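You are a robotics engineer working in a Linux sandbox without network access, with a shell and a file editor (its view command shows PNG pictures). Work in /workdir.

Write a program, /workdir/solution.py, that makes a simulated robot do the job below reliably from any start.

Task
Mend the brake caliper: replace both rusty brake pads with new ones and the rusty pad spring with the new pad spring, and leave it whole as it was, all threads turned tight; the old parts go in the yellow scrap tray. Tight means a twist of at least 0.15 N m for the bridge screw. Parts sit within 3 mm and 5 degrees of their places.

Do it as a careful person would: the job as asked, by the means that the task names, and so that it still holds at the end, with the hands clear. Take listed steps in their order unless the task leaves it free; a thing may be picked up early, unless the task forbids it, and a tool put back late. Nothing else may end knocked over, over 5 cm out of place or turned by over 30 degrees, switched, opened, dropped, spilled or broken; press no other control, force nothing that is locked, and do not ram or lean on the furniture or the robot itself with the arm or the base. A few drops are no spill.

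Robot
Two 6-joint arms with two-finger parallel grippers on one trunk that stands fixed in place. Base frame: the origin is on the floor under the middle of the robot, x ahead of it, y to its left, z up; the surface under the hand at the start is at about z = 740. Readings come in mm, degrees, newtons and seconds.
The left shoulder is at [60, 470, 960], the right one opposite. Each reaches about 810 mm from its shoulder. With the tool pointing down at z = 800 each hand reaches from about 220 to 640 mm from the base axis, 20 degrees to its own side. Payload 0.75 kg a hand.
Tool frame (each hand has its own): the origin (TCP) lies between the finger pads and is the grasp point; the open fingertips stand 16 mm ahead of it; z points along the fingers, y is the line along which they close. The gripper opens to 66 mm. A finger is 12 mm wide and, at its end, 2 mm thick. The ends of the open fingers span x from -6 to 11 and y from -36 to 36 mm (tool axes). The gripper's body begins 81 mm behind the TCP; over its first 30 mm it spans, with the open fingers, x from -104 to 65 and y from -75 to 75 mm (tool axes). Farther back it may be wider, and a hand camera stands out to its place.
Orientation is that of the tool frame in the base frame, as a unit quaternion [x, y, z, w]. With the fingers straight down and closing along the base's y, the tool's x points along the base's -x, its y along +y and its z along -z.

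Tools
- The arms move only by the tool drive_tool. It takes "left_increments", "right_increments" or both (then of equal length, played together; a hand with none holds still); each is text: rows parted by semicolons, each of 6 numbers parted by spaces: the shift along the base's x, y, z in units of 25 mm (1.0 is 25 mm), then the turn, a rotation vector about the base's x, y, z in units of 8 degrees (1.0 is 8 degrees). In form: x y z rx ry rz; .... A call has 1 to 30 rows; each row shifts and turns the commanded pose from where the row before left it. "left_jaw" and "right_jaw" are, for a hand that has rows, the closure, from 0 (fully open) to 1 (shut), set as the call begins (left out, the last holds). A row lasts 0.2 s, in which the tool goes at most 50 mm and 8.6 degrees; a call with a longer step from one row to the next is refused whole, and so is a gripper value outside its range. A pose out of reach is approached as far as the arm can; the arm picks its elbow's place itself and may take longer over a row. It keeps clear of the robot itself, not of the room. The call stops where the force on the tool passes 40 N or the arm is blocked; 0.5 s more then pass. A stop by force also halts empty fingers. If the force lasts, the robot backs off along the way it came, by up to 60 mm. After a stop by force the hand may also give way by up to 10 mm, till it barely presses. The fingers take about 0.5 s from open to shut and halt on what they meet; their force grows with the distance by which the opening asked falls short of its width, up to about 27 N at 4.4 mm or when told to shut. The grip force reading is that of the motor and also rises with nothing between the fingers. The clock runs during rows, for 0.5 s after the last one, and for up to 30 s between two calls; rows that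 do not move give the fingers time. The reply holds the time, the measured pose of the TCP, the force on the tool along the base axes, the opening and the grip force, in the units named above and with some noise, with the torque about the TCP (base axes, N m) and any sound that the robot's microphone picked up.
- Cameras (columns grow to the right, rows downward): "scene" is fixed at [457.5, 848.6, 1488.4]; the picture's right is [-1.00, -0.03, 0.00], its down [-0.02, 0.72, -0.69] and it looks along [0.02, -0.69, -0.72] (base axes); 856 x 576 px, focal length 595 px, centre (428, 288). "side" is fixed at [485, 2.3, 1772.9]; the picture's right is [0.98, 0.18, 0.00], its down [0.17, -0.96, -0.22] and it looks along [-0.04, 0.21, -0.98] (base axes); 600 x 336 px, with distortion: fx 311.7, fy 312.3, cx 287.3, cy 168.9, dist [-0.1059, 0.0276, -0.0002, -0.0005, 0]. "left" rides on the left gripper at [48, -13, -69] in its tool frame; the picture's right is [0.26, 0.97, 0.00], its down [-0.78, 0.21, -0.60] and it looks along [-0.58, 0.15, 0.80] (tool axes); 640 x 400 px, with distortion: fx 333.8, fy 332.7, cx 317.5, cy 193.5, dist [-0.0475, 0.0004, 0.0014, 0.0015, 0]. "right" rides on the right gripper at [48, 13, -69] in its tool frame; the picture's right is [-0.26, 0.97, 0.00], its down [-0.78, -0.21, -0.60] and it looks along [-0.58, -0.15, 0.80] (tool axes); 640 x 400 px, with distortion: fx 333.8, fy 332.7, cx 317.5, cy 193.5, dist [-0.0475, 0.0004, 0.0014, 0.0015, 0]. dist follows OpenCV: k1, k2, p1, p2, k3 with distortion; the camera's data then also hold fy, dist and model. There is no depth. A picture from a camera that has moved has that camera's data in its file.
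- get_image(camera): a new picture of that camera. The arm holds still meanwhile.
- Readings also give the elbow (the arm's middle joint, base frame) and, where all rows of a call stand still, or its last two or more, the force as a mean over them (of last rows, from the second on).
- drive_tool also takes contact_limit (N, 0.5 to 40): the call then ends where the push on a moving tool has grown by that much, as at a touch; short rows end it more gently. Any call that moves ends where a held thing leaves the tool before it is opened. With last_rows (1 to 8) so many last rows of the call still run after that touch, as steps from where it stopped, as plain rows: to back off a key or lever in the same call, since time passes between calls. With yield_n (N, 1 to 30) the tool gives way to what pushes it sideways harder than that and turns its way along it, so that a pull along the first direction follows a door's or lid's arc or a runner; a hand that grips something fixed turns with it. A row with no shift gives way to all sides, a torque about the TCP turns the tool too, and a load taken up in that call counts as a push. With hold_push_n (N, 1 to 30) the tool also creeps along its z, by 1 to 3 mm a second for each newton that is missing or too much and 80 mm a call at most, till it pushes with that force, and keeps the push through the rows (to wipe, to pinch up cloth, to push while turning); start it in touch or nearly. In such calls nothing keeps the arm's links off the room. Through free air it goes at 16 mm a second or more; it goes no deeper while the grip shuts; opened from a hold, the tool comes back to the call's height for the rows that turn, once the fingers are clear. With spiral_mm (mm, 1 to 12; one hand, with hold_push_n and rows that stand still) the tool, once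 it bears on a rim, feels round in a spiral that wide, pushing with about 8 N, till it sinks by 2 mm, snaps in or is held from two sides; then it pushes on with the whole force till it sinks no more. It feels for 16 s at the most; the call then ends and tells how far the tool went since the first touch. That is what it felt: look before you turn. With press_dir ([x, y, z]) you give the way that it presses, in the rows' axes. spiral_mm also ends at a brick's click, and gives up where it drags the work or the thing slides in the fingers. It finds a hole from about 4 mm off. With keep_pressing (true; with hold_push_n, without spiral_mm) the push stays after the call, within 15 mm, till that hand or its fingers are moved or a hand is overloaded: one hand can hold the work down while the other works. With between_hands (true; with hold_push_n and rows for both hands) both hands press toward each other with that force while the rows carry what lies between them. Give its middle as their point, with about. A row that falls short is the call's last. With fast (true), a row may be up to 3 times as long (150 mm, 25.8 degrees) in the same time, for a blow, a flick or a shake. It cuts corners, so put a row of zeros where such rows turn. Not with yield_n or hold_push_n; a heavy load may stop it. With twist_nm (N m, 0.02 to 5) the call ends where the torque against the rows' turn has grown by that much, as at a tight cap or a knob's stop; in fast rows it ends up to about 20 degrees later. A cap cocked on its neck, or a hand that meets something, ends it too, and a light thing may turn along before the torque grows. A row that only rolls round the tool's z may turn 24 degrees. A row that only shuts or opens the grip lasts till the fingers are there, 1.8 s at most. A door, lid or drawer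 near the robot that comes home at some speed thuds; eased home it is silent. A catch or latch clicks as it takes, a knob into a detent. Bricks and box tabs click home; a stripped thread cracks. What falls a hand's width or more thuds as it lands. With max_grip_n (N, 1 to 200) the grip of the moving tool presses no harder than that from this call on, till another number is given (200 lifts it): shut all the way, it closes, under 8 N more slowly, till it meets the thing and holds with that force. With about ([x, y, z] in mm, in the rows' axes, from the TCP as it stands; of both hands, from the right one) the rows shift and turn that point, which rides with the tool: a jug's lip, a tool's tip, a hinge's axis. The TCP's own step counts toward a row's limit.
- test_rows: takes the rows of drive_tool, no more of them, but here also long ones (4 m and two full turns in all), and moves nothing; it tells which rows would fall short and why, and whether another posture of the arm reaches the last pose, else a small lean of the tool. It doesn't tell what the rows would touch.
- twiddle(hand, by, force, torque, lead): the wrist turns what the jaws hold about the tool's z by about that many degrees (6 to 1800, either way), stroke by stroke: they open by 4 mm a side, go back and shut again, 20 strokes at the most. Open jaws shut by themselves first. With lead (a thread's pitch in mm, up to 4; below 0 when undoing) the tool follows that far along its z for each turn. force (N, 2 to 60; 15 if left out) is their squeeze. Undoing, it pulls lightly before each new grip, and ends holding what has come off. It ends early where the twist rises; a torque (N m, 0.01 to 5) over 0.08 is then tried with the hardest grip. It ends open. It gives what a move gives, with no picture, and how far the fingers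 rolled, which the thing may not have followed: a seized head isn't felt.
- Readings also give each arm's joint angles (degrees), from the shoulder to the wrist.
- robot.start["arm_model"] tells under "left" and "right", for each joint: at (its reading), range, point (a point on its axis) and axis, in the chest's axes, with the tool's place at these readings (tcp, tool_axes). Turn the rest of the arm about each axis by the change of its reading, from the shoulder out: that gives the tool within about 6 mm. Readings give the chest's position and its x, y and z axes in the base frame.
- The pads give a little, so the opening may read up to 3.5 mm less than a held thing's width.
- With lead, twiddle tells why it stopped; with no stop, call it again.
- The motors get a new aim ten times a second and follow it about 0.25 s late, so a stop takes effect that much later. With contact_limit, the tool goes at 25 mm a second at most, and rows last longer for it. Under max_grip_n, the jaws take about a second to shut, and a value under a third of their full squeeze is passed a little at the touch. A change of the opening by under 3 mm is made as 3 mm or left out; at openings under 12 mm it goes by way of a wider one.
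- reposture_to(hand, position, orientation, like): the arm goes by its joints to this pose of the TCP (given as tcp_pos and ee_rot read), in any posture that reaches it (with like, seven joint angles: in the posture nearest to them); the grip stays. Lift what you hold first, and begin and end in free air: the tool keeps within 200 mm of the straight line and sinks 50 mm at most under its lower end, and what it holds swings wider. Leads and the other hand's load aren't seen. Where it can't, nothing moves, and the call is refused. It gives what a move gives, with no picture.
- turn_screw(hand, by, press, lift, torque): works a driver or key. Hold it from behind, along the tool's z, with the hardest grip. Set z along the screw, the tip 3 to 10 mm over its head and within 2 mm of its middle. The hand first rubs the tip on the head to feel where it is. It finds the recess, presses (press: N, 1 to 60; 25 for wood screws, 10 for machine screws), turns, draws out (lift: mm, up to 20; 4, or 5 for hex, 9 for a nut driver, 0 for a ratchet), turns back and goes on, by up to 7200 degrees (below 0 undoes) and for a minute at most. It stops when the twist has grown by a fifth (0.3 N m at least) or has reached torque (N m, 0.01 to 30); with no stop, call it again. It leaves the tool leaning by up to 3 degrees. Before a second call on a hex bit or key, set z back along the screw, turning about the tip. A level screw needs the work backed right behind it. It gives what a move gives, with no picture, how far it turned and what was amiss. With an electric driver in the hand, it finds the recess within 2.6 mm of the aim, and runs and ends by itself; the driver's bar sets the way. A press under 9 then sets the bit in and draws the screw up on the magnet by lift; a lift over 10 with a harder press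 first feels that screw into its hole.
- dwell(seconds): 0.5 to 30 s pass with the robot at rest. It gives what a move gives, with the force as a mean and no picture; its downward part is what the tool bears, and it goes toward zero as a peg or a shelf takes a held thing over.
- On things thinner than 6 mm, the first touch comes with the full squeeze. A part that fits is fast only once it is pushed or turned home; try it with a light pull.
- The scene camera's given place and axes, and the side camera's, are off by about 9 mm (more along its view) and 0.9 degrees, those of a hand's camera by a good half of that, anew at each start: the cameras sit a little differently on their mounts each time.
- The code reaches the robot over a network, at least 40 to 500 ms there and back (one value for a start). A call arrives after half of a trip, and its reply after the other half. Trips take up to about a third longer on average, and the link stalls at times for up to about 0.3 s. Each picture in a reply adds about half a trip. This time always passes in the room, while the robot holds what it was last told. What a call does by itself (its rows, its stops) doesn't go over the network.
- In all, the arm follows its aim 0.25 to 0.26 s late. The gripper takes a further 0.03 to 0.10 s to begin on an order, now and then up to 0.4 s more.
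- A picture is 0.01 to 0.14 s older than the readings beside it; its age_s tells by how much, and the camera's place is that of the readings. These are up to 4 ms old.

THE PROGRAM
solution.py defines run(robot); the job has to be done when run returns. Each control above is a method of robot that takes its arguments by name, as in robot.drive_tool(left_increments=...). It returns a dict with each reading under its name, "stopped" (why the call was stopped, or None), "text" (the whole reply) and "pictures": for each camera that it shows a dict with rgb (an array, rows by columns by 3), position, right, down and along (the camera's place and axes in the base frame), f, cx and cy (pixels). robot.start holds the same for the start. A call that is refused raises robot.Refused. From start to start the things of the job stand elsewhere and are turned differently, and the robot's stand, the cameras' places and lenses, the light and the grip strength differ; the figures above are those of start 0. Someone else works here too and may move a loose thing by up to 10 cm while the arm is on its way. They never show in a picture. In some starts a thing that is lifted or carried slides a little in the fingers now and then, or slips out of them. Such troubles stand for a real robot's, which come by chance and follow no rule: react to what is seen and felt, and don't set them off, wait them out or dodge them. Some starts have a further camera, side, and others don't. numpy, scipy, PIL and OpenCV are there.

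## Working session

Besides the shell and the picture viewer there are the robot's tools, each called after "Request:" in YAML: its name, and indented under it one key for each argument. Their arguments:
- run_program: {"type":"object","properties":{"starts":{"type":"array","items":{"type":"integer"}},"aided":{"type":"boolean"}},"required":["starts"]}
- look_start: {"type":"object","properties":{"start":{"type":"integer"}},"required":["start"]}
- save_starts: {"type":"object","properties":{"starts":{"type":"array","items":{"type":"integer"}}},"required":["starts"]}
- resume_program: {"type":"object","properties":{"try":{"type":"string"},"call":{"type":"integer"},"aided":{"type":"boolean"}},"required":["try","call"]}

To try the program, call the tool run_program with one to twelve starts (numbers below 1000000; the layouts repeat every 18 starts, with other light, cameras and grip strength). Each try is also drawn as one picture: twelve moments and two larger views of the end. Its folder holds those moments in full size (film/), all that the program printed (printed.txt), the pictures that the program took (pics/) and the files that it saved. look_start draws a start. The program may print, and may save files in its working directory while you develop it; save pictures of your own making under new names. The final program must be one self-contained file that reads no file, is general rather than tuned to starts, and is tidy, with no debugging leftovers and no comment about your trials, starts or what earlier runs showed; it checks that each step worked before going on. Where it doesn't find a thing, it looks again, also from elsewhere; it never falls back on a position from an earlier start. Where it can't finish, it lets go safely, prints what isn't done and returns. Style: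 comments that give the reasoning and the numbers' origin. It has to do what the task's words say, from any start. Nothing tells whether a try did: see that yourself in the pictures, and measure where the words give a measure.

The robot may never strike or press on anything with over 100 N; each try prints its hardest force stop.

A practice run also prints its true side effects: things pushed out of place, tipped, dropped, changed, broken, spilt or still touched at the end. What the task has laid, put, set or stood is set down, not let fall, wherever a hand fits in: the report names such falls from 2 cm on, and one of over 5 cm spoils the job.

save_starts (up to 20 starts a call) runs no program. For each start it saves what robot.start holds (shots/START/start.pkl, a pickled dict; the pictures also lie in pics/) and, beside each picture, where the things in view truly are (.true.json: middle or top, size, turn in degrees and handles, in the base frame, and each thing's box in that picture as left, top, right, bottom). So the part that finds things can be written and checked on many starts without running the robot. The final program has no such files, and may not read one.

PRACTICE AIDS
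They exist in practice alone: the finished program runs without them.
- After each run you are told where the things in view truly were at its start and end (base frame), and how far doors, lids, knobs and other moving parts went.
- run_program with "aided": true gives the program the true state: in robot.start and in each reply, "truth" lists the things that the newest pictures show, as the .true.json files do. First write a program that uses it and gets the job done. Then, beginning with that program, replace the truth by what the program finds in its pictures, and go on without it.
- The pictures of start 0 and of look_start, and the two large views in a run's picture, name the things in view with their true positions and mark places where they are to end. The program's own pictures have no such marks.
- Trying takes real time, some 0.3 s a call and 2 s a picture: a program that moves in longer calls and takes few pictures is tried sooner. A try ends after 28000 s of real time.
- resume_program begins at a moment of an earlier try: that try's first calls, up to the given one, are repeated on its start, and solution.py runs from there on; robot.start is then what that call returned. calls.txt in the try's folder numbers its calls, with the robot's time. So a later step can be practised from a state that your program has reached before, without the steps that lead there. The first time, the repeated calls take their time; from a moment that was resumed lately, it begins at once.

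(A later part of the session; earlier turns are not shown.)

```bash
cd /workdir && cat src/e_arm.py src/f_cell.py
```

```text
# ---------------------------------------------------------------------------------------------
# The arms. Joint angles here: azimuth, upper arm from upright, elbow bend, forearm roll, wrist
# bend, tool roll. All zero is the arm stretched straight up.
# ---------------------------------------------------------------------------------------------

DOWN = np.diag([-1., 1, -1])        # fingers straight down, closing along the base's y
TIP = np.array([3., 0, 16])         # between the fingertips, in the tool's axes
FULL_GAP = 66.
# The ranges of robot.start["arm_model"] in these angles, less a margin for sag. The elbow keeps
# 17 degrees of bend, since a stretched arm cannot correct its reach.
LOWEST = np.array([-170, -85, 17, -165, 12, -168.])
HIGHEST = np.array([170, 80.3, 160, 165, 121, 168.])
# Half of the band in which each joint's friction holds it still, from reversing small steps.
FRICTION = np.array([.15, .8, .42, .15, .2, .15])
# Where the middle of that band lies, since the arm sags, and by how much this may differ.
SAG, SAG_RANGE = np.array([[0, -.8, -.55, 0, 0, 0], [.3, .9, .8, .4, .5, .4]])
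PARKED = np.array([0, -20, 115, 0, 85, 0.])
STILL = "0 0 0 0 0 0"


class Trouble(Exception):
    """A step did not work."""


class Stuck(Trouble):
    """A part does not follow a light pull."""


class Lost(Trouble):
    """A thing is not where it was believed to be."""

    def __init__(self, thing, how):
        super().__init__("the %s %s" % (thing.name, how))
        self.thing = thing


class Arm:
    """One arm: its kinematics, its calibration and moves that land where they are meant to."""

    def __init__(self, robot, side):
        self.robot, self.side = robot, side
        model = robot.start["arm_model"][side]
        points = np.array(model["point"])
        self.shoulder = points[1] + np.round(robot.start["chest position"])
        self.links = [norm(b - a) for a, b in
                      ((points[1], points[3]), (points[3], points[5]), (points[5], model["tcp"]))]
        self.sag, self.held, self.adrift, self.touching, self.rows_played = SAG, None, True, False, 0
        self.base = self.grip = None
        self.joints = self.aim = self.inverse(self.reading(robot.start))
        self.note(robot.start)
        self.mount = inv(self.reading(robot.start)) @ camera_pose(robot.start["pictures"][side])
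        # Joint offsets (6), shoulder shift (3), sag of shoulder and elbow (2), camera mount (6),
        # and what is left over near the posture of the last picture (6).
        self.errors, self.seen_at = np.zeros(23), self.joints

    def reading(self, reply):
        return pose(reply[self.side + "_tcp_pos"],
                    Rotation.from_quat(reply[self.side + "_ee_rot"]).as_matrix())

    def chain(self, q):
        """Elbow, wrist and the tool's pose, as the motors would report them."""
        base = rot_z(q[0])
        upper, fore = base @ rot_y(q[1]), base @ rot_y(q[1] + q[2])
        tool = fore @ rot_z(q[3]) @ rot_y(q[4]) @ rot_z(q[5])
        elbow = self.shoulder + self.links[0] * upper[:, 2]
        wrist = elbow + self.links[1] * fore[:, 2]
        return elbow, wrist, pose(wrist + self.links[2] * tool[:, 2], tool)

    def forward(self, q):
        return self.chain(q)[2]

    def inverse(self, tools):
        """Joints for one or many reported poses, elbow up; beyond reach it comes out straight."""
        upper, fore, hand = self.links
        wrist = tools[..., :3, 3] - hand * tools[..., :3, 2] - self.shoulder
        far = norm(wrist, axis=-1)
        rise, inner, bend = np.arccos(np.clip(
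            [wrist[..., 2] / far, (far ** 2 + upper ** 2 - fore ** 2) / (2 * upper * far),
             (far ** 2 - upper ** 2 - fore ** 2) / (2 * upper * fore)], -1, 1))
        azimuth, pitch = np.arctan2(wrist[..., 1], wrist[..., 0]), rise - inner + bend
        ca, sa, cp, sp = np.cos(azimuth), np.sin(azimuth), np.cos(pitch), np.sin(pitch)
        forearm = np.array([[ca * cp, sa * cp, -sp], [-sa, ca, 0 * ca], [ca * sp, sa * sp, cp]])
        m = np.einsum("ij...,...jk->ik...", forearm, tools[..., :3, :3])
        return np.degrees(np.stack([azimuth, rise - inner, bend, np.arctan2(m[1, 2], m[0, 2]),
                                    np.arccos(np.clip(m[2, 2], -1, 1)), np.arctan2(m[2, 1], -m[2, 0])], -1))

    def rough_joints(self, tools):
        return self.inverse(shifted(tools, -self.errors[6:9])) - self.errors[:6]

    def strain(self, tools):
        """How ill poses suit the arm: its aim scatters as it stretches and as the hand leans."""
        q = self.rough_joints(tools)
        lean = np.degrees(np.arccos(np.clip(-tools[..., 2, 2], -1, 1)))
        spare = np.minimum(q - LOWEST, HIGHEST - q).min(-1)
        cost = (np.clip(50 - q[..., 2], 0, None) / 11) ** 2 + (lean / 22) ** 2 + (q[..., 5] / 200) ** 2
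        return np.where((spare > 3) & (lean < 68), cost + np.clip(7 - spare, 0, None) ** 2 / 4, np.inf)

    def nearness(self, q):
        return np.exp(-.5 * np.sum(((q - self.seen_at) / (15, 15, 25, 25, 25, 80)) ** 2))

    def place(self, q=None):
        """The true pose of the tool at these joint readings."""
        q, errors = self.joints if q is None else q, self.errors
        bent = q + errors[:6]
        bent[1:3] += errors[9:11] * (np.sin(np.radians([q[1], q[1] + q[2]])) - (.75, 1))
        tool = shifted(self.forward(bent), errors[6:9])
        return motion(errors[17:] * self.nearness(q), tool[:3, 3]) @ tool

    def camera(self, tool=None):
        return (self.place() if tool is None else tool) @ motion(self.errors[11:17], TIP) @ self.mount

    def joints_for(self, tool):
        """The readings at which the tool truly has this pose; None if the arm cannot take it."""
        q = self.rough_joints(tool)
        for _ in range(2):
            q = self.inverse(tool @ inv(self.place(q)) @ self.forward(q))
        return q if np.all((q >= LOWEST) & (q <= HIGHEST)) else None

    def note(self, reply):
        self.reply = reply
        self.gap = reply[self.side + "_finger_gap"]
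        self.joints = self.inverse(self.reading(reply))

    def anchor(self):
        """Rows are steps from the robot's own command; this sets that command to a known pose.

        A stop moves the command, and over many rows it creeps by some millimetres."""
        aim, self.rows_played = self.forward(self.aim), 0
        try:
            self.note(self.robot.reposture_to(
                hand=self.side, position=aim[:3, 3].tolist(), like=self.reply[self.side + "_joint angles"],
                orientation=Rotation.from_matrix(aim[:3, :3]).as_quat().tolist()))
            self.adrift = bool(self.reply["stopped"])
        except self.robot.Refused:
            self.adrift = True

    def drive(self, aims, jaw=None, rest=0):
        """Plays joint aims, one a row. Returns the reason if the robot stopped the call."""
        if self.adrift or (self.rows_played > 36 and not self.touching):
            self.anchor()
        poses, rows = [self.forward(q) for q in (self.aim, *aims)], []
        for a, b in zip(poses, poses[1:]):
            row = change_between(a, b) / (25, 25, 25, 8, 8, 8)
            parts = int(max(norm(row[:3]) / 1.95, norm(row[3:]) / 1.07)) + 1
            rows += [" ".join("%.6f" % x for x in row / parts)] * parts
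        rows += [STILL] * rest
        self.rows_played += len(rows)
        options = {} if jaw is None else {self.side + "_jaw": float(np.clip(jaw, 0, 1))}
        for first in range(0, len(rows), 30):
            options[self.side + "_increments"] = ";".join(rows[first:first + 30])
            try:
                reply = self.robot.drive_tool(**options)
            except self.robot.Refused as refusal:
                self.adrift = True
                raise Trouble("a move was refused: %s" % refusal) from refusal
            self.note(reply)
            stopped = reply["stopped"] or ("out of reach" in reply["text"] and "out of reach")
            if stopped:
                self.aim = self.joints + self.sag
                self.anchor()
                if self.held and "left the tool" in stopped:
                    raise Lost(self.held, "slipped out of the fingers")
                return stopped
        if len(aims):
            self.aim = aims[-1]

    def follow(self, path, touching=False, rest=0):
        """Moves the joints along a path, the aims leading each joint by its sag and friction."""
        lead, band = self.aim - self.joints, 1.3 * FRICTION
        if not (self.touching or self.adrift):
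            self.sag = np.clip(self.sag, lead - band, lead + band).clip(SAG - SAG_RANGE, SAG + SAG_RANGE)
        aims, slack, last = [], np.clip(lead - self.sag, -band, band), self.joints
        for q in path:
            step = q - last
            wanted = np.sign(step) * np.maximum(FRICTION, np.sign(step) * slack)
            slack = slack + (wanted - slack) * np.clip(abs(step) / .08, 0, 1)
            aims.append(q + self.sag + slack)
            last = q
        self.touching = touching
        return self.drive(aims, rest=rest)

    def path_through(self, poses):
        path = [self.joints_for(tool) for tool in poses]
        if any(q is None for q in path):
            raise Trouble("the %s arm cannot reach %s" % (self.side, poses[-1][:3, 3].round()))
        return path

    def glide(self, target, pace=8., touching=False):
        """Goes straight to a pose, in rows of `pace` mm and at most half as many degrees."""
        start = self.place()
        change = change_between(start, target)
        count = int(max(norm(change[:3]), 2 * norm(change[3:])) / pace) + 1
        poses = [motion(change * (k + 1) / count, start[:3, 3]) @ start for k in range(count)]
        return self.follow(self.path_through(poses), touching)

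    def miss(self, target, point=TIP):
        """How far a point of the tool is from where the target pose puts it, and the turn left."""
        tool = self.place()
        return change_between(tool, target, carry(tool, point))

    def settle(self, target, sideways=1., upright=1.5, point=TIP, tries=6):
        """Nudges the tool in free air until it is at the pose; friction leaves it short at first."""
        for _ in range(tries):
            miss, tool = self.miss(target, point), self.place()
            if norm(miss[:2]) < sideways and abs(miss[2]) < upright and norm(miss[3:]) < 1.2:
                return True
            miss[3:] *= norm(miss[3:]) > 1
            self.glide(motion(miss, carry(tool, point)) @ tool, 10)
        return False

    def lower(self, target, enough=1.5, point=TIP, presses=(1, 4, 7)):
        """Sinks to a pose against light contact, and tells how far above it the tool stays.

        The arm gives about 2 mm for each newton, so aiming 7 mm too deep is still a light push."""
        for press in presses:
            self.glide(raised(target, -press), 3, touching=True)
            high = -self.miss(target, point)[2]
            if high < enough:
                break
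        return high

    def rise(self, height):
        """Goes straight up by so much, or as far as it can."""
        for target in (raised(self.place(), each) for each in np.arange(height, 5, -15)):
            if self.joints_for(target) is not None:
                return self.glide(target)

    def open_to(self, gap):
        self.drive([], jaw=1 - gap / FULL_GAP, rest=2)

    def shut(self):
        self.drive([], jaw=1, rest=4)


# ---------------------------------------------------------------------------------------------
# What the program believes about the work cell, and how pictures correct it.
# ---------------------------------------------------------------------------------------------

# Deviations of Arm.errors before any picture: the task's figures for the joints and the camera's
# mount, and what such a model leaves unexplained (0.4 mm, 0.15 degrees).
ARM_DOUBT = np.r_[1.2, 1.2, 1.5, 3, 3, 3, 4, 4, 3, .7, .7, 6, 4, 6, .4, .4, .4, .4, .4, .4, .15, .15, .15]
SURE = spread(.05, .05)


def standing(mm, degrees):
    """The doubt about a thing that rests on a level surface."""
    return spread((mm, mm, .3), (.2, .2, degrees))


class Thing:
    """A shape on a base: a fixture, another part, a hand, or (None) the bench.

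    `local` is its pose in the base's axes, None while unknown; `errors` corrects that pose."""

    def __init__(self, name, shape, paint=None, rests=()):
        self.name, self.shape, self.paint, self.rests = name, shape, paint, rests
        self.base = self.local = self.last = None
        self.doubted = False    # whether its place is only a search's guess
        self.errors = np.zeros(6)

    def place(self):
        local = self.local @ motion(self.errors)
        return self.base.place() @ local if self.base else local

    def on(self, base):
        return inv(base.place()) @ self.place()

    def known(self):
        return self.local is not None and (not isinstance(self.base, Thing) or self.base.known())

    def lineage(self):
        """Itself and all that carries it."""
        chain = [self]
        while chain[-1].base:
            chain.append(chain[-1].base)
        return chain


class Cell:
    """A Kalman filter over both arms' errors and the poses of all things."""

    def __init__(self, robot, things):
        self.robot, self.things = robot, things
        self.arms = [Arm(robot, side) for side in ("left", "right")]
        for arm in self.arms:
            arm.fingers = Thing("fingers", None)
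            arm.fingers.base, arm.fingers.local = arm, np.eye(4)
        members = [*self.arms, *things, *(arm.fingers for arm in self.arms)]
        ends = np.cumsum([len(member.errors) for member in members])
        self.state, self.doubt = np.zeros(ends[-1]), np.zeros((ends[-1], ends[-1]))
        for member, end in zip(members, ends):
            member.span = np.arange(end - len(member.errors), end)
            member.errors = self.state[member.span[0]:end]
        for arm in self.arms:
            self.doubt[arm.span, arm.span] = ARM_DOUBT ** 2
        self.casts = {name: Picture(data).cast for name, data in robot.start["pictures"].items()}

    def put(self, thing, base, local, doubt):
        """Starts the belief about a thing afresh; the doubt is about its own axes."""
        thing.base, thing.local, thing.errors[:] = base, local, 0
        self.doubt[thing.span] = self.doubt[:, thing.span] = 0
        self.doubt[np.ix_(thing.span, thing.span)] = doubt

    def widen(self, thing, doubt):
        self.doubt[np.ix_(thing.span, thing.span)] += doubt

    def forget(self, thing):
        """Gives up the belief about a thing, all but where it last was for sure."""
        if thing.known() and not thing.doubted:
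            thing.last = thing.place()[:3, 3]
        for arm in self.arms:
            arm.held = None if arm.held is thing else arm.held
        self.put(thing, None, None, SURE)

    def riders(self, thing):
        return [other for other in self.things if other.known() and thing in other.lineage()]

    def scenery(self, arm=None, without=()):
        """All that is known to be there, with the arm's own fingers."""
        if arm:
            arm.fingers.shape = finger_shape(round(arm.gap, 1))
        return [(thing.shape, thing.place()) for thing in self.things + ([arm.fingers] if arm else [])
                if thing.known() and thing not in without]

    def picture(self, camera):
        return Picture(self.robot.get_image(camera=camera)["pictures"][camera], self.casts[camera])

    def snap(self, arm):
        """A picture from the hand; the arm's left-over error is carried on to this posture."""
        picture = self.picture(arm.side)
        arm.joints = arm.inverse(picture.given @ inv(arm.mount))
        kept, local = arm.nearness(arm.joints) * .95, arm.span[-6:]
        self.state[local] *= kept
        self.doubt[local] *= kept
        self.doubt[:, local] *= kept
        self.doubt[local, local] += (1 - kept ** 2) * ARM_DOUBT[-6:] ** 2
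        arm.seen_at = arm.joints
        return picture

    def learn(self, picture, arm, thing, along=(), count=30, share=.6):
        """Fits a thing's outline, with that of the things `along`, and corrects the state by it.

        Returns False, and changes nothing, if the picture does not show it about there."""
        others = [] if thing is arm.fingers else self.scenery(arm, (thing, *along))
        camera, place = arm.camera(), thing.place()
        about = carry(place, thing.shape.middle)
        slopes = np.zeros((6, len(self.state)))
        for k in np.unique(np.concatenate([member.span for member in (arm, *thing.lineage())])):
            self.state[k] += .01
            slopes[:, k] = 100 * change_between(place, camera @ inv(arm.camera()) @ thing.place(), about)
            self.state[k] -= .01
        expected = slopes @ self.doubt @ slopes.T + spread(.1, .05)
        unsure = np.sqrt(np.trace(expected[:3, :3])) * picture.focal[0] / norm(about - camera[:3, 3])
        result = fit(picture, camera, [(each.shape, each.place()) for each in (thing, *along)], others,
                     expected, about, search=unsure > 6)
        change = change_between(np.eye(4), result.step, about)
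        if not result.good(count, share) or change @ np.linalg.solve(expected, change) > 60:
            return False
        gain = self.doubt @ slopes.T @ np.linalg.inv(expected)
        self.state += gain @ change
        self.doubt -= gain @ (expected - result.covariance) @ gain.T
        return True

    def shows_paint(self, picture, arm, thing):
        """Whether a thing's paint shows about where it should; this works from too near for an outline."""
        paints = first_hit(arm.camera(), picture.rays(picture.grid.reshape(-1, 2)), self.scenery(arm))[1]
        expected, seen = paints == thing.paint, picture.paint[thing.paint][2::4, 2::4].ravel() > .5
        return (expected & seen).sum() >= .7 * (expected | seen).sum()

    def learn_fingers(self, picture, arm):
        """The fingers' outline tells how the camera sits on its mount."""
        arm.fingers.shape = finger_shape(round(arm.gap, 1))
        return self.learn(picture, arm, arm.fingers)
```

```bash
cd /workdir && cat src/g_move.py
```

```text
# ---------------------------------------------------------------------------------------------
# Getting about without touching anything, and looking at things.
# ---------------------------------------------------------------------------------------------

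STAND = (stand_shape(), pose((0, 0, BENCH)))
# Bench points to look at in turn when a thing has to be searched for all over.
LOOKOUTS = [(x, y) for x in (400, 600) for y in (-130, 130, -390, 390)]


def cheapest(costs, allowed, most=300):
    """The lowest finite cost in an array whose index passes a test, and that index."""
    for flat in np.argsort(costs, axis=None)[:most]:
        index = np.unravel_index(flat, costs.shape)
        if np.isfinite(costs[index]) and allowed(*index):
            return costs[index], index
    return np.inf, None


def leaning(arm, point, lean, yaw):
    """The fingertips at a point, the hand leaning back toward its shoulder, then turned about it."""
    out = unit((point - arm.shoulder) * (1, 1, 0))
    axes = turn(np.cross(out, EZ) * lean) @ rot_z(np.degrees(np.arctan2(out[1], out[0]))) @ DOWN
    return turned(pose(point - axes @ TIP, axes), EZ * yaw, point)


def sweep(start, goal, pace):
    """Joints along the even way from start to goal; a pace of 6 is about 50 mm a row."""
    count = int(abs(goal - start) @ (1.2, 1.2, 1, 1, 1, .8) / pace) + 1
    return [start + (goal - start) * (k + 1) / count for k in range(count)]


class Mover(Cell):
    def __init__(self, robot, things):
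        super().__init__(robot, things)
        self.busy, self.album, self.searches = None, [], 0
        self.floor = BENCH + 120    # until all is found the hands stay above everything on the bench

    def gaps(self, points, obstacles):
        """How far each point is from the bench, the stand and the obstacles (60 if farther)."""
        gaps = np.minimum(points[:, 2] - self.floor, 60.)
        for shape, place in (STAND, *obstacles):
            local = carry(inv(place), points)
            near = norm(local - shape.middle, axis=1) < shape.radius + 60
            if near.any():
                gaps[near] = np.minimum(gaps[near], shape.clearance(local[near]))
        return gaps

    def room(self, tool, gap, obstacles, margin=0.):
        """The least distance between the hand and anything else.

        It is counted beyond a margin, which shrinks to nothing toward the fingertips."""
        hand = hand_shape(round(gap))
        points = np.vstack([hand.corners, hand.spots[::5]])
        margins = margin * np.clip((TIP[2] - points[:, 2] - 8) / 35, 0, 1)
        least = (self.gaps(carry(tool, points), obstacles) - margins).min()
        for shape, place in obstacles:
            corners = carry(inv(tool) @ place, shape.corners[::3])
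            corners = corners[corners[:, 2] < -50]
            least = min(least, hand.clearance(corners).min(initial=60) - margin)
        return least

    def use(self, arm):
        """Only one arm is over the bench at a time."""
        if self.busy not in (None, arm):
            self.go(self.busy, PARKED)
        self.busy = arm

    def way(self, arm, goal):
        """Joints along as low an arch to a goal as the things in between allow; None if none does."""
        load = self.riders(arm.held) if arm.held else []
        obstacles = self.scenery(without=load)
        cargo = np.vstack([[TIP], *(carry(thing.on(arm), thing.shape.corners) for thing in load)])

        def room(q):
            tool = arm.place(q)
            return min(self.room(tool, arm.gap, obstacles), self.gaps(carry(tool, cargo), obstacles).min())

        start, pace = arm.joints, 4 if load else 6
        needed, best = min(20, room(start) - 3, room(goal) - 3), (-np.inf,)
        for lift in (0, 4, 8, 13, 20, 30):
            # Raising the upper arm lifts the hand, and the wrist makes up for its tilt.
            high = [np.clip(q + (0, -lift, 0, 0, lift, 0), LOWEST, HIGHEST) for q in (start, goal)]
            path = sweep(start, high[0], 3) + sweep(*high, pace) + sweep(high[1], goal, 3)
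            best = max(best, (min(room(q) for q in path), -lift, path if lift else path[1:-1]))
            if best[0] >= needed:
                break
        return best[2] if best[0] >= min(needed, 6) and room(start) > 1 else None

    def go(self, arm, goal):
        """Goes to joint angles; a hand that is hemmed in first rises straight up."""
        for _ in range(4):
            path = self.way(arm, goal)
            if path:
                stopped = arm.follow(path)
                if stopped:
                    arm.rise(40)
                    raise Trouble("the %s arm was stopped on its way: %s" % (arm.side, stopped))
                return
            arm.rise(30)
        raise Trouble("the %s arm has no free way" % arm.side)

    def travel(self, arm, tool):
        self.use(arm)
        self.go(arm, arm.path_through([tool])[0])

    def view(self, point, distance, bearing=0, arms=None):
        """Takes a hand to where its camera sees a point from about this bearing, unhidden.

        Returns that arm, or None if there is no such place."""
        arms = arms or [arm for arm in self.arms if arm.held] or self.arms
        obstacles = self.scenery(without=[arm.held for arm in self.arms])
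        rolls, leans = np.arange(-140, 141, 20), (0, 12, 24, 36)
        # The fingers fill the picture's lower half, so the point is put 12 degrees above its middle.
        sight = distance * unit(np.array([.05, -.22, 1]))

        def viewpoint(arm, lean, roll):
            axes = pose(rotation=leaning(arm, point, lean, 0)[:3, :3] @ rot_z(-roll))
            return shifted(axes, point - carry(arm.camera(axes), sight))

        def allowed(a, *index):
            tool = tools[(a, *index)]
            hidden = first_hit(arms[a].camera(tool), sight[None], obstacles)[0][0] < 1 - 45 / distance
            return not hidden and self.room(tool, arms[a].gap, obstacles) > (60 if arms[a].held else 25) - 1

        tools = np.array([[[viewpoint(arm, lean, roll) for roll in rolls] for lean in leans] for arm in arms])
        costs = np.array([arm.strain(each) / 3 + 2 * (arm is not self.busy) for arm, each in zip(arms, tools)])
        _, index = cheapest(costs + ((rolls - bearing) / 35) ** 2, allowed)
        if index is None:
            return None
        arm = arms[index[0]]
        self.travel(arm, tools[index])
        return arm

    def inspect(self, thing, distance, bearing=0, arms=None, along=()):
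        """Looks at a thing with a hand's camera. Returns whether it is there."""
        top = carry(thing.place(), np.vstack([thing.shape.corners, thing.shape.middle]))
        for farther in (1, 1.25, 1.55):
            arm = self.view(np.r_[top[-1, :2], top[:, 2].max()], distance * farther, bearing, arms)
            if arm:
                break
        else:
            return False
        picture = self.snap(arm)
        seen = self.learn(picture, arm, thing, along)
        if distance >= 200 and not arm.held:
            self.album.append((picture.paint[GREY] - picture.paint[STEEL] > .6, picture.lens, arm.camera()))
        return seen

    def lookouts(self, last):
        """Pictures to search in, with the camera's pose, what may hide things, and the error (mm)."""
        if last is not None:
            for bearing in (-60, 60):
                yield from self.lookout(last, 300, bearing)
        for name in sorted(set(self.casts) - {"left", "right"}):
            if self.busy and not self.busy.held:
                self.go(self.busy, PARKED)
            picture = self.picture(name)
            yield picture, picture.given, [STAND, *self.scenery()], 20
        for bearing in (0, 80, -80):
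            for spot in LOOKOUTS:
                yield from self.lookout(spot, 380, bearing)

    def top_at(self, spot):
        """The point over a spot on the bench that is level with the known things around it."""
        column = np.r_[spot[:2], BENCH] + np.outer(np.arange(0, 150, 5), EZ)
        near = [shape.clearance(carry(inv(place), column)) < 20 for shape, place in self.scenery()]
        return column[max([0, *(np.flatnonzero(np.any(near, axis=0)) - 3)])]

    def lookout(self, spot, distance, bearing):
        arm = self.view(self.top_at(spot), distance, bearing)
        if arm:
            picture = self.snap(arm)
            yield picture, arm.camera(), [STAND, *self.scenery(arm)], 15

    def find(self, thing, tries=30):
        """Searches the bench for an upright thing, with what sits in it, and confirms it from nearer by."""
        fitted = [part for part in self.things if part.base is thing]
        whole = joined((thing.shape, np.eye(4)), *((part.shape, part.local) for part in fitted))
        for picture, camera, others, error in islice(self.lookouts(thing.last), tries):
            found = [place for _, place in hunt(picture, camera, whole, thing.paint, thing.rests, others)
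                     if all(shape.clearance(carry(inv(other) @ place, whole.spots[::5])).min() > -error / 3
                            for shape, other in self.scenery())]
            for place in found[:1]:
                self.put(thing, None, level(place, thing.rests), upright_doubt(place, error, 3))
                if self.inspect(thing, 200 + 1.2 * whole.radius, along=fitted):
                    return True
                self.put(thing, None, None, SURE)
        return False

    def witnesses(self, point):
        """Three pictures of the surroundings of a point, from above anything that may have fallen there."""
        if self.busy:
            self.busy.rise(BENCH + 190 - self.busy.place()[2, 3])
        floor, self.floor, witnesses = self.floor, BENCH + 150, []
        self.searches += 1      # each search looks from other sides than the one before
        try:
            for bearing in np.array([0, -100, 100]) + wrapped(27 * self.searches, 70):
                arm = self.view(np.maximum(self.top_at(point), (-np.inf, -np.inf, BENCH + 30)), 330, bearing)
                if arm:
                    arm.open_to(FULL_GAP)
                    picture = self.snap(arm)
                    witnesses.append(Witness(picture, arm.camera(), [STAND, *self.scenery(arm)]))
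        finally:
            self.floor = floor
        return witnesses

    def leads(self, part):
        """Points to look for a part at: where it was last, then wherever its paint shows near there."""
        tried = [part.last]
        yield part.last
        for picture, camera, others, _ in self.lookouts(part.last):
            for point in patches(picture, camera, part.paint, BENCH + 10, 30, picture.uncovered(camera, others))[:2]:
                apart = [norm((point - other)[:2]) for other in tried]
                if min(apart) > 40 and apart[0] < 420:
                    tried.append(point)
                    yield point

    def whereabouts(self, part, near):
        """Poses, any side up, in which a part may lie near a point; the likeliest first."""
        witnesses, others, found = self.witnesses(near), self.scenery(), []

        def checked(score, place):
            doubt, about, shares = spread(3, 4), carry(place, part.shape.middle), []
            for witness in witnesses:
                result = fit(witness.picture, witness.camera, [(part.shape, place)], witness.others, doubt, about)
                shares.append(result.share * result.good(12, .5))
                if shares[-1]:
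                    place, doubt = result.step @ place, result.covariance + spread(.7, .3)
            return score * np.mean(shares), place

        def gaps(points):
            return self.gaps(points, others)

        for point in clusters(witnesses, part.paint, near, gaps)[:3] if witnesses else []:
            guesses = likeliest(witnesses, part.shape, point, gaps)
            found += sorted((checked(*guess) for guess in guesses), key=lambda entry: -entry[0])[:1]
        return [place for worth, place in sorted(found, key=lambda entry: -entry[0])
                if worth > 0 and gaps(carry(place, part.shape.spots)).min() < 9]

    def bare(self, points):
        """For each point, whether some earlier picture showed plain bench there."""
        seen = np.zeros(len(points), bool)
        for grey, lens, camera in self.album:
            local = carry(inv(camera), points)
            pixels = lens.pixels(local)
            shown = lens.shows(pixels) & (local[:, 2] > 50)
            seen[shown] |= grey[tuple(np.int32(pixels[shown].T[::-1]))]
        return seen


def resting(height, period):
    return [pose((0, 0, BENCH + height), rot_z(yaw)) for yaw in range(0, period, 15)]


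def level(place, rests):
    """The resting pose nearest to a fitted one, at its spot and heading."""
    rest = max(rests, key=lambda each: each[2, :3] @ place[2, :3])
    return pose(np.r_[place[:2, 3], rest[2, 3]], rot_z(yaw_of(place @ inv(rest))) @ rest[:3, :3])


def upright_doubt(place, mm, degrees):
    """The doubt about a thing on the bench, in its own axes, whichever of its sides is up."""
    axes = np.kron(np.eye(2), place[:3, :3])
    return axes.T @ standing(mm, degrees) @ axes
```

```bash
cd /workdir && cat src/h_hand.py
```

```text
# ---------------------------------------------------------------------------------------------
# Picking parts up and setting them down.
# ---------------------------------------------------------------------------------------------

# The tool's pose in the part's axes, the opening it reads, the opening to come with, and an added
# cost if the grip is a makeshift.
Grip = namedtuple("Grip", "pose width opening extra")


def pinches(point, axis, width, play, extra=0., slant=0):
    """Grips from above that close along an axis at a point of a part, at every lean about it.

    A fingertip that leans, or slants to the other one's side, reaches lower with one corner, so
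    it grips higher."""
    grips = []
    for closing in (axis, -axis):
        for lean in range(-45, 46, 5):
            along = turn(closing * lean) @ -EZ
            axes = turn(np.cross(axis, EZ) * slant) @ np.array([np.cross(closing, along), closing, along]).T
            tips = np.add(point, EZ * (4 * abs(axes[2, 0]) + .4 * (width + play) * abs(axes[2, 1])))
            grips.append(Grip(pose(tips - axes @ TIP, axes), width, width + play, extra))
    return grips


def all_round(points, axis, width, play, extra, depths=(5, 3, 1.5, 0, -1)):
    """Grips along an axis that come from any side; the farther past a point they reach, the better."""
    grips = []
    for along in turn(np.outer(range(0, 360, 10), axis)) @ np.roll(axis, 1):
        for closing in (axis, -axis):
            axes = np.array([np.cross(closing, along), closing, along]).T
            grips += [Grip(pose(point + depth * along - axes @ TIP, axes), width, width + play,
                           extra + (depths[0] - depth) / 3) for point in points for depth in depths]
    return grips


def blindness(place, grips):
    """A cost for grips that lean so far to the camera's side that it sees a part only edge-on."""
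    low = -np.array([place[2, :3] @ grip.pose[:3, 0] for grip in grips])
    return np.where(low < .73, 10 * (low - .5).clip(0), np.inf)


def stance(shape, rotation):
    """The shape on the bench in this attitude."""
    return pose((0, 0, BENCH - (shape.corners @ rotation[2]).min()), rotation)


class Part(Thing):
    """A thing to be carried. `draw` is how far it has to rise to be out of the caliper.

    `makeshifts` are grips good enough to fetch it out of a corner or to set it up after a fall.
    `tilts` are turns in which it may be put down if upright cannot be done, with their cost."""

    def __init__(self, name, shape, paint, period, draw, grips, makeshifts, tilts=()):
        self.stances = [(stance(shape, rotation), cost) for rotation, cost in ((np.eye(3), 0), *tilts)]
        super().__init__(name, shape, paint, resting(self.stances[0][0][2, 3] - BENCH, period))
        self.grips, self.makeshifts, self.draw = grips, makeshifts, draw

    def admits(self, grip):
        """Whether the open hand gets to a grip without touching the part itself."""
        hand, points = hand_shape(round(grip.opening)), carry(inv(grip.pose), self.shape.spots[::2])
        return all(hand.clearance(points + EZ * back).min() > 1 for back in (0, 12, 30))


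def held_doubt(local, mm, degrees, twist=.4):
    """The doubt about a held part: between flat fingers it can slide and swing, but hardly twist."""
    to_part = np.kron(np.eye(2), local[:3, :3].T) @ lever(local[:3, 3] - TIP)
    return to_part @ spread((mm, .25, mm), (twist, degrees, twist)) @ to_part.T


class Handler(Mover):
    RELAY = 5.      # what setting a part down on the way and gripping it anew counts, in strain

    def strains(self, grips, places, lift):
        """For each arm, place and grip: the worst strain of coming, gripping and lifting."""
        tools = places[:, None] @ np.array([grip.pose for grip in grips])
        worst = [np.max([arm.strain(tools), arm.strain(raised(tools, lift)), arm.strain(backed(tools, 40))], axis=0)
                 for arm in self.arms]
        return np.array(worst) + [grip.extra for grip in grips]

    def clear(self, part, place, grip, others=None):
        """Whether there is room for the hand to come and to shut; a makeshift grip does with half the margin."""
        others = self.scenery(without=self.riders(part)) if others is None else others
        return all(self.room(backed(place @ grip.pose, back), gap, others, 3.5 if grip.extra else 7) > 0
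                   for back, gap in ((0, grip.opening), (30, grip.opening), (0, grip.width)))

    def clear_of_bench(self, part, rest, grip, drop=.5):
        return self.clear(part, shifted(rest, (450, 0, drop)), grip, [])

    def taking(self, part, grips):
        """For each arm and grip, the cost of taking the part from where it is."""
        here = part.place()
        costs = self.strains(grips, here[None], self.lift_of(part)) + blindness(here, grips)
        costs[..., [not (np.isfinite(costs[..., g]).any() and self.clear(part, here, grip))
                    for g, grip in enumerate(grips)]] = np.inf
        return costs

    def any_grips(self, part):
        """Whatever grips work where the part lies, the best one from each side."""
        grips, here, chosen = [*part.grips, *part.makeshifts], part.place(), {}
        costs = self.strains(grips, here[None], self.lift_of(part)).min(0)[0] + blindness(here, grips)
        for grip in (grips[g] for g in np.argsort(costs)[:np.isfinite(costs).sum()]):
            side = tuple(grip.pose[:3, :3].round(1).ravel())
            if side not in chosen and len(chosen) < 60 and part.admits(grip) and self.clear(part, here, grip):
                chosen[side] = grip
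        if not chosen:
            raise Trouble("no hand gets at the " + part.name)
        return list(chosen.values())

    def righting_grips(self, part, rest):
        """For a part lying on the bench: a few grips by which it can be set up, leaning least."""
        grips, ups = part.makeshifts, [up for up, _ in part.stances if up[2, 2] > .1]
        drops = -(np.array([rest, *ups])[:, None] @ np.array([grip.pose for grip in grips]))[..., 2, 2]
        leans = np.degrees(np.arccos(drops.clip(-1, 1)))
        costs = ((leans[0] ** 2 + leans[1:] ** 2) / 500 + [grip.extra for grip in grips] + blindness(rest, grips)
                 + np.where((leans[0] < 55) & (leans[1:] < 65), 0, np.inf))
        chosen = {}
        for u, g in zip(*np.unravel_index(np.argsort(costs, axis=None)[:np.isfinite(costs).sum()], costs.shape)):
            side, grip = tuple(grips[g].pose[:3, :3].round(1).ravel()), grips[g]
            if len(chosen) < 4 and side not in chosen and all(
                    self.clear_of_bench(part, each, grip) for each in (rest, ups[u])) and part.admits(grip):
                chosen[side] = grip
        return list(chosen.values())

    def bench_places(self, part, rest=None):
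        """Poses on bare bench that leave 20 mm free all round the part, upright unless told.

        Farther out than x = 570 the arms aim badly."""
        rest = part.rests[0] if rest is None else rest
        xs, ys = np.arange(240, 700, 5.), np.arange(-540, 540, 5.)
        ground = lattice(xs, ys, [BENCH]).reshape(-1, 3)
        others = self.scenery(without=self.riders(part))
        free = np.min([self.gaps(ground + EZ * height, others) - height for height in (2, 14)], axis=0) > -.1
        places = np.array([pose((x, y, 0), rot_z(yaw)) for x in range(320, 571, 25)
                           for y in range(-450, 451, 25) for yaw in range(0, 360, 20)]) @ rest
        points = places[:, :2, :3] @ part.shape.spots[::10].T + places[:, :2, 3:]
        cells = np.int32((points[:, 0] - xs[0]) / 5), np.int32((points[:, 1] - ys[0]) / 5)
        for usable in (free & self.bare(ground), free):
            margin = 5 * cv2.distanceTransform(np.uint8(usable).reshape(len(xs), -1), cv2.DIST_L2, 3)
            fitting = margin[cells].min(1) > 20
            if fitting.sum() > 100:
                break
        return places[fitting]

    def plan(self, part, places, lift, care=1., extra=0.):
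        """The cost of bringing a part to one of these places, and the arm and grip to begin with.

        The last item is None, or a pose on the bench where the part has to be gripped anew."""
        here, grips, take = part.place(), part.grips, self.taking(part, part.grips)
        leave = care * self.strains(grips, places, lift) + np.reshape(extra, (-1, 1))
        direct, index = cheapest(take + leave, lambda a, p, g: self.clear(part, places[p], grips[g]))
        best = (direct, self.arms[index[0]], grips[index[2]], None) if index else (np.inf, None, None, None)
        if direct > self.RELAY + 1 and np.isfinite(take).any():
            finish = np.array([[cheapest(row[:, g], lambda p: self.clear(part, places[p], grip), 4)[0]
                                for g, grip in enumerate(grips)] for row in leave])
            spots = self.bench_places(part)
            between = self.strains(grips, spots, 25) / 2
            legs = take + between, between + finish[:, None]
            way = norm(spots[:, :3, 3] - here[:3, 3], axis=1) + norm(spots[:, :3, 3] - places[0, :3, 3], axis=1)
            totals = sum(leg.min((0, 2)) for leg in legs) + way / 600 + self.RELAY

            # These totals leave out whether the hand has room, so they only bound the cost from below.
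            for s in np.argsort(totals)[:80]:
                if totals[s] >= best[0] - .3:
                    break
                (first, index), (second, _) = (
                    cheapest(leg[:, s], lambda a, g: self.clear(part, spots[s], grips[g]), 12) for leg in legs)
                total = first + second + way[s] / 600 + self.RELAY
                if total < best[0]:
                    best = total, self.arms[index[0]], grips[index[1]], spots[s]
        return best

    def plan_aside(self, part, grips, take, drop=.5):
        """The arm, grip and place by which a part best gets onto the bench near the caliper.

        A part that cannot be set upright yet is laid where a next grip can do that."""
        best = np.inf, None, None, None
        for rest, cost in part.stances:
            costs = take + [cost if self.clear_of_bench(part, rest, grip, drop) else np.inf for grip in grips]
            if costs.min() >= best[0]:
                continue
            places = self.bench_places(part, rest)
            extra = sum(norm(places[:, :3, 3] - thing.place()[:3, 3], axis=1) for thing in (part, self.caliper)) / 200
            onward = self.righting_grips(part, rest) if rest[2, 2] < .1 else None
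            if onward:
                strains = self.strains(onward, places, 65).min(0)
                extra += strains.min(1) / 2

            @lru_cache(maxsize=None)
            def goes_on(p):
                return not onward or self.clear(part, raised(places[p], .5), onward[strains[p].argmin()])

            total, index = cheapest(costs + self.strains(grips, places, 25) / 2 + extra[:, None], lambda a, p, g: (
                goes_on(p) and self.clear(part, raised(places[p], drop), grips[g])), 2000)
            if total < best[0]:
                best = total, self.arms[index[0]], grips[index[2]], places[index[1]]
        if np.isinf(best[0]):
            raise Trouble("no hand can put the %s on the bench" % part.name)
        return best[1:]

    def put_aside(self, arm):
        """Sets the held part on the bench. If it has to be left tilted, it falls and is looked for anew."""
        part, take = arm.held, np.array([[[0 if each is arm else np.inf]] for each in self.arms])
        _, _, place = self.plan_aside(part, [arm.grip], take, 5)
        self.set_down(arm, None, place)
        if .1 < place[2, 2] < .99:
            self.forget(part)

    def bring_out(self, part):
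        """Fetches a part out of a corner, or sets it up after a fall."""
        grips = self.any_grips(part)
        arm, grip, _ = self.plan_aside(part, grips, self.taking(part, grips))
        self.pick(arm, part, grip)
        self.put_aside(arm)

    def lift_of(self, part):
        """How far a part has to rise to be free: the rack's slots are 16 mm deep, and a part that
        lies on its side may swing down."""
        return (part.draw if part.base is self.caliper else 30) + 35 * min(1, 1 - part.place()[2, 2])

    def sees(self, arm, part):
        """Corrects the belief from where the hand is now. Returns whether the part shows there."""
        picture = self.snap(arm)
        if part.base:
            self.learn(picture, arm, part.base)
        return self.learn(picture, arm, part, count=20)

    def pick(self, arm, part, grip):
        def tool(back=0):
            return backed(part.place() @ grip.pose, back)

        def check():
            # Someone may have moved it meanwhile, unless it is in the caliper.
            if not self.sees(arm, part) and part.base is not self.caliper:
                raise Lost(part, "is not where it was")

        self.use(arm)
        arm.open_to(grip.opening)
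        if arm.joints_for(tool(90)) is not None:
            self.travel(arm, tool(90))
            self.sees(arm, part)
        self.travel(arm, tool(40))
        check()
        for _ in range(3):
            arm.glide(tool(16), 6)
            arm.settle(tool(16), 1.2, 2)
            check()
            arm.glide(tool(), 3)
            arm.settle(tool(), 1.5, 1, tries=2)
            if norm(arm.miss(tool())[:3]) < 3.5:    # else a finger has come down on top of something
                break
        arm.shut()
        if not -2.2 < arm.gap - grip.width < (.6 * (grip.opening - grip.width) if grip.extra else 3):
            arm.open_to(grip.opening)
            arm.glide(backed(arm.place(), 40))
            raise Lost(part, "was not between the fingers")
        # Shutting centres the part and squares it to the fingers; in their plane it stays put.
        nominal, lift, crooked, part.doubted = inv(grip.pose), self.lift_of(part), grip.extra > 0, False
        rest = part.base, part.on(part.base) if part.base else part.place()
        local = motion(change_between(nominal, part.on(arm), TIP) * (1, 0, 1, 0, 1, 0), TIP) @ nominal
        self.put(part, arm, local, held_doubt(local, 1, 1.2 + 3 * crooked, .4 + 3 * crooked))
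        arm.held, arm.grip, gripped = part, grip._replace(pose=inv(local), extra=1), arm.place()
        stopped = arm.glide(raised(gripped, lift), 4)
        if not stopped:
            arm.settle(raised(gripped, lift), 4, 4, tries=3)
        if stopped or arm.miss(raised(gripped, lift))[2] > 6:
            arm.lower(gripped)
            self.release(arm, *rest, spread(1.5, 2))
            raise Stuck("the %s does not come free" % part.name)
        self.check_hold(arm)

    def check_hold(self, arm, over=None):
        """Makes sure the part is still held, and sees how it sits now; it creeps in any grip."""
        part = arm.held
        if arm.gap < arm.grip.width / 2:
            raise Lost(part, "slipped out of the fingers")
        picture = self.snap(arm)
        if over:
            self.learn(picture, arm, over)
        self.widen(part, held_doubt(part.on(arm), 1, 1, .2))
        if not self.learn(picture, arm, part, count=15, share=.7):
            self.refit(picture, arm)
        arm.grip = arm.grip._replace(pose=inv(part.on(arm)))
        return picture

    def refit(self, picture, arm):
        """Finds the held part after it has slid, or swung about the line between the fingertips."""
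        part, tool = arm.held, arm.place()
        others, trials = self.scenery(arm, self.riders(part)), []
        axes, was = np.kron(np.eye(2), tool[:3, :3]), part.on(arm)
        for swing, twist in ((0, .5), *((angle, 5) for angle in range(-90, 91, 15))):
            result = fit(picture, arm.camera(), [(part.shape, tool @ turned(was, EY * swing, TIP))], others,
                         axes @ spread((3.5, .5, 3.5), (twist, 7, twist)) @ axes.T, carry(tool, TIP), search=True)
            if result.good(20, .6):
                trials.append((result.share - 5 / result.count - abs(swing) / 900, twist,
                               inv(tool) @ result.step @ tool @ turned(was, EY * swing, TIP)))
                if result.good(40, .8):
                    break
        if trials:
            _, twist, local = max(trials, key=lambda trial: trial[0])
            self.put(part, arm, local, held_doubt(local, 1, 1.5, min(twist, 1.5)))
            self.learn(picture, arm, part, count=15)

    def carrying(self, arm, place):
        """The tool's pose that brings the held part to a place."""
        return place @ inv(arm.held.on(arm))

    def release(self, arm, base, local, doubt):
        part, arm.held = arm.held, None
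        self.put(part, base, local, doubt)
        arm.follow([arm.joints])    # takes the push off, lest the hand jump as it opens
        arm.open_to(arm.grip.opening)
        arm.glide(backed(arm.place(), 20), 4)
        arm.glide(backed(arm.place(), 20), 6)

    def set_down(self, arm, base, local):
        """Stands the held part on the bench or on a base, feeling for the surface."""
        def tool(height):
            return self.carrying(arm, raised(base.place() @ local if base else local, height))

        self.travel(arm, tool(25))
        self.check_hold(arm, base)
        arm.glide(tool(10), 4)
        arm.settle(tool(10), 3, 2.5, tries=3)
        for depth in (4, 8, 12, 16):
            arm.glide(tool(-depth), 2.5, touching=True)
            if -arm.miss(tool(-depth))[2] > 3.5:
                break
        reached = level(arm.held.on(base) if base else arm.held.place(), [local])
        self.release(arm, base, reached, upright_doubt(reached, 2, 2))
```

```bash
cd /workdir && cat src/i_screw.py
```

```text
# ---------------------------------------------------------------------------------------------
# Turning the screws. At the caliper the arms cannot stand the long hex key upright, but the top
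# of each head is six-sided, and fingertips on its flats give about 0.2 N m before they slip.
# ---------------------------------------------------------------------------------------------

TIGHT = .15         # N m, from the task


class Spinner:
    """One hand at one screw, turning about the screw's axis stroke by stroke."""

    OPEN = 24.      # leaves 5 mm on each side of the head

    def __init__(self, job, screw):
        self.job, self.screw, self.flats = job, screw, None
        yaws, point = np.arange(-160, 161, 5), screw.place()[:3, 3] + EZ * 10
        choices = []
        for arm in job.arms:
            for lean in (0, 10, 15, 20, 25, 30, 35):
                tools = np.array([leaning(arm, point, lean, yaw) for yaw in yaws])
                bad = yaws[np.isinf(arm.strain(tools)) | (arm.rough_joints(tools)[:, 2] < 26)]
                low, high = max([-165, *bad[bad <= 0]]) + 5, min([165, *bad[bad >= 0]]) - 5
                if high - low >= 60:
                    choices.append((high - low - 3 * lean, arm, lean, low, high))
        if not choices:
            raise Trouble("no hand can turn the " + screw.name)
        _, self.arm, self.lean, self.low, self.high = max(choices, key=lambda choice: choice[0])
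        self.middle = (self.low + self.high) / 2
        job.use(self.arm)
        self.arm.open_to(self.OPEN)
        for yaw, back in ((self.low / 4, 70), (self.high / 4, 35)):
            self.yaw = yaw
            if self.arm.joints_for(backed(self.tool(yaw), back)) is not None:
                job.travel(self.arm, backed(self.tool(yaw), back))
                job.learn(job.snap(self.arm), self.arm, job.caliper, [job.bridge])

    def rise(self):
        """How far the head stands above its seat."""
        return self.screw.on(self.job.caliper)[2, 3] - HEAD_SEAT

    def tool(self, yaw, press=0):
        """A deep grip, just clear of the bridge, holds best; but the head's lowest 3 mm are round,
        so for a hard twist the fingertips stay above them (`flats` then says by how much more)."""
        if self.flats is None:
            height = max(1.5, 2.3 + .04 * self.lean - self.rise())
        else:
            height = 4.4 + .03 * self.lean + self.flats
        return leaning(self.arm, self.screw.place()[:3, 3] + EZ * (height - press), self.lean, yaw)

    def swing(self, yaw, pace=7.5, press=0, touching=False):
        """Returns whether the hand got there unstopped."""
        yaws = np.linspace(self.yaw, yaw, int(abs(yaw - self.yaw) / pace) + 2)[1:]
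        path = self.arm.path_through([self.tool(each, press) for each in yaws])
        stopped = self.arm.follow(path, touching, 2 * touching)
        self.yaw = yaws[norm(path - self.arm.joints, axis=1).argmin()] if stopped else yaw
        return not stopped

    def come_down(self):
        self.arm.glide(backed(self.tool(self.yaw), 12), 6)
        self.arm.settle(backed(self.tool(self.yaw), 12), 1.5, 3, tries=3)
        self.arm.glide(self.tool(self.yaw), 3)

    def leave(self):
        self.arm.glide(backed(self.tool(self.yaw), 25), 5)

    def look(self):
        """Measures the head's height. Returns whether it stands upright about where believed."""
        picture = self.job.snap(self.arm)
        self.job.learn(picture, self.arm, self.job.caliper, [self.job.bridge])
        self.job.widen(self.screw, spread((.1, .1, .7), .1))
        return self.job.learn(picture, self.arm, self.screw, count=12, share=.6)

    def holding(self):
        """The head reads 10.5 across its flats and 12 across its corners."""
        return 9.5 < self.arm.gap < 13.5

    def grip(self, yaw):
        if self.swing(yaw):
            self.arm.settle(self.tool(yaw), 1.5, 1)
            self.arm.shut()
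        return self.holding()

    def let_go(self, held):
        """After a grip that missed or slid off, the hand finds the head anew."""
        self.arm.open_to(self.OPEN)
        if not held:
            self.leave()
            self.look()
            self.come_down()
        return held

    def turn(self, yaw, pace, press=0):
        return self.swing(yaw, pace, press, True) and self.holding()

    def hard_arc(self, attempt):
        """The ends of a slow stroke on the flats; its place and height change with each attempt."""
        self.flats = (0, -.6, .6)[attempt % 3]
        half = min(36, self.high - self.middle)
        middle = np.clip(self.middle + (0, 20, -20, 40)[attempt % 4], self.low + half, self.high - half)
        return middle - half, middle + half

    def spin(self, sense):
        """Light strokes for about a turn, then a look at the head; sense 1 undoes."""
        self.flats, span = None, self.high - self.low
        first, last = (self.low, self.high)[::sense]
        for _ in range(int(np.ceil(300 / span))):
            # The thread takes only under a light push; aiming 4 mm too deep gives about 2 N.
            press = 4 * (sense < 0 and self.rise() > SCREW_FREE - 1.2)
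            if self.let_go(self.grip(first) and self.turn(last, 7.5, press)):
                rise = np.clip(self.rise() + sense * PITCH * span / 360, 0, SCREW_FREE)
                self.screw.local = raised(self.screw.local, rise - self.rise())
        self.swing(self.middle)
        self.look()

    def lifts_out(self):
        """A light pull: a free screw comes up with the hand, a held one lets it rise 5 mm at most."""
        if not self.grip(self.middle):
            return self.let_go(False)
        low = self.arm.place()
        held = not self.arm.glide(raised(low, 13), 3, touching=True) and self.holding()
        rose = self.arm.place()[2, 3] - low[2, 3]
        self.arm.glide(low if held else self.arm.place(), 3, touching=True)
        return self.let_go(held) and rose > 8.5

    def undo(self):
        if self.rise() > SCREW_FREE - 1.2 and not self.look():
            return None     # only a screw that has left its thread can lean
        self.come_down()
        self.look()
        for attempt in range(20):
            if self.rise() < 1.2:
                first, last = self.hard_arc(attempt)
                self.let_go(self.grip(first) and self.turn(last, 2.5))
            self.spin(1)
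            if self.rise() > SCREW_FREE - 1.2 and self.lifts_out():
                return self.leave()
        raise Trouble("the %s does not come out of its thread" % self.screw.name)

    def centre(self):
        """A screw that came down on its bush's rim leans; a pinch from two sides rights it."""
        self.flats = 0
        self.arm.open_to(32)
        self.come_down()
        for _ in range(4):
            seen = 0
            for yaw in (self.middle - 45, self.middle + 45):
                self.grip(np.clip(yaw, self.low, self.high))
                self.arm.open_to(32)
                seen += self.look()
            if seen == 2 and self.rise() < SCREW_FREE + 1.3:
                return self.leave()
        raise Trouble("the %s does not drop into its hole" % self.screw.name)

    def twists(self, yaws):
        """Turns on in steps, and after each reads the twist about the screw off the wrist."""
        readings = []
        for yaw in yaws:
            if not self.swing(yaw, 3.1, touching=True) or self.arm.gap < 9.5:
                break
            moment = self.arm.reply[self.arm.side + "_moment"]
            readings.append(-self.arm.place()[:3, 2] @ moment / np.cos(np.radians(self.lean)))
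        return readings

    def force_on(self, attempt):
        """Turns the head until the fingers ride over its corners. Returns the twist that took.

        A dry run with open fingers shows the wrist's own friction. The twist peaks briefly at
        each corner and single readings scatter by 0.03 N m, so two in a row are averaged."""
        last, first = self.hard_arc(attempt)
        self.swing(first)
        idle = self.twists(np.linspace(first, last, 7)[1:])
        loaded = self.twists(np.linspace(first, last, 13)[1:]) if self.grip(first) else []
        self.let_go(self.holding())
        if len(idle) < 6 or len(loaded) < 2:
            return 0.
        return np.convolve(loaded, (.5, .5), "valid").max() - np.mean(idle)

    def tighten(self):
        """Returns whether the twist was confirmed; each hard stroke adds a little to it."""
        self.come_down()
        self.look()
        twists = []
        for attempt in range(24):
            if max(twists, default=0) < TIGHT / 2:
                self.spin(-1)
            if self.rise() < 1:
                twists.append(self.force_on(attempt))
            if sum(twist >= TIGHT for twist in twists) == 3 or len(twists) == 12:
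                self.leave()
                print("  the %s took up to %.2f N m" % (self.screw.name, max(twists)))
                return max(twists) >= TIGHT
        raise Trouble("the %s does not go down its thread" % self.screw.name)
```

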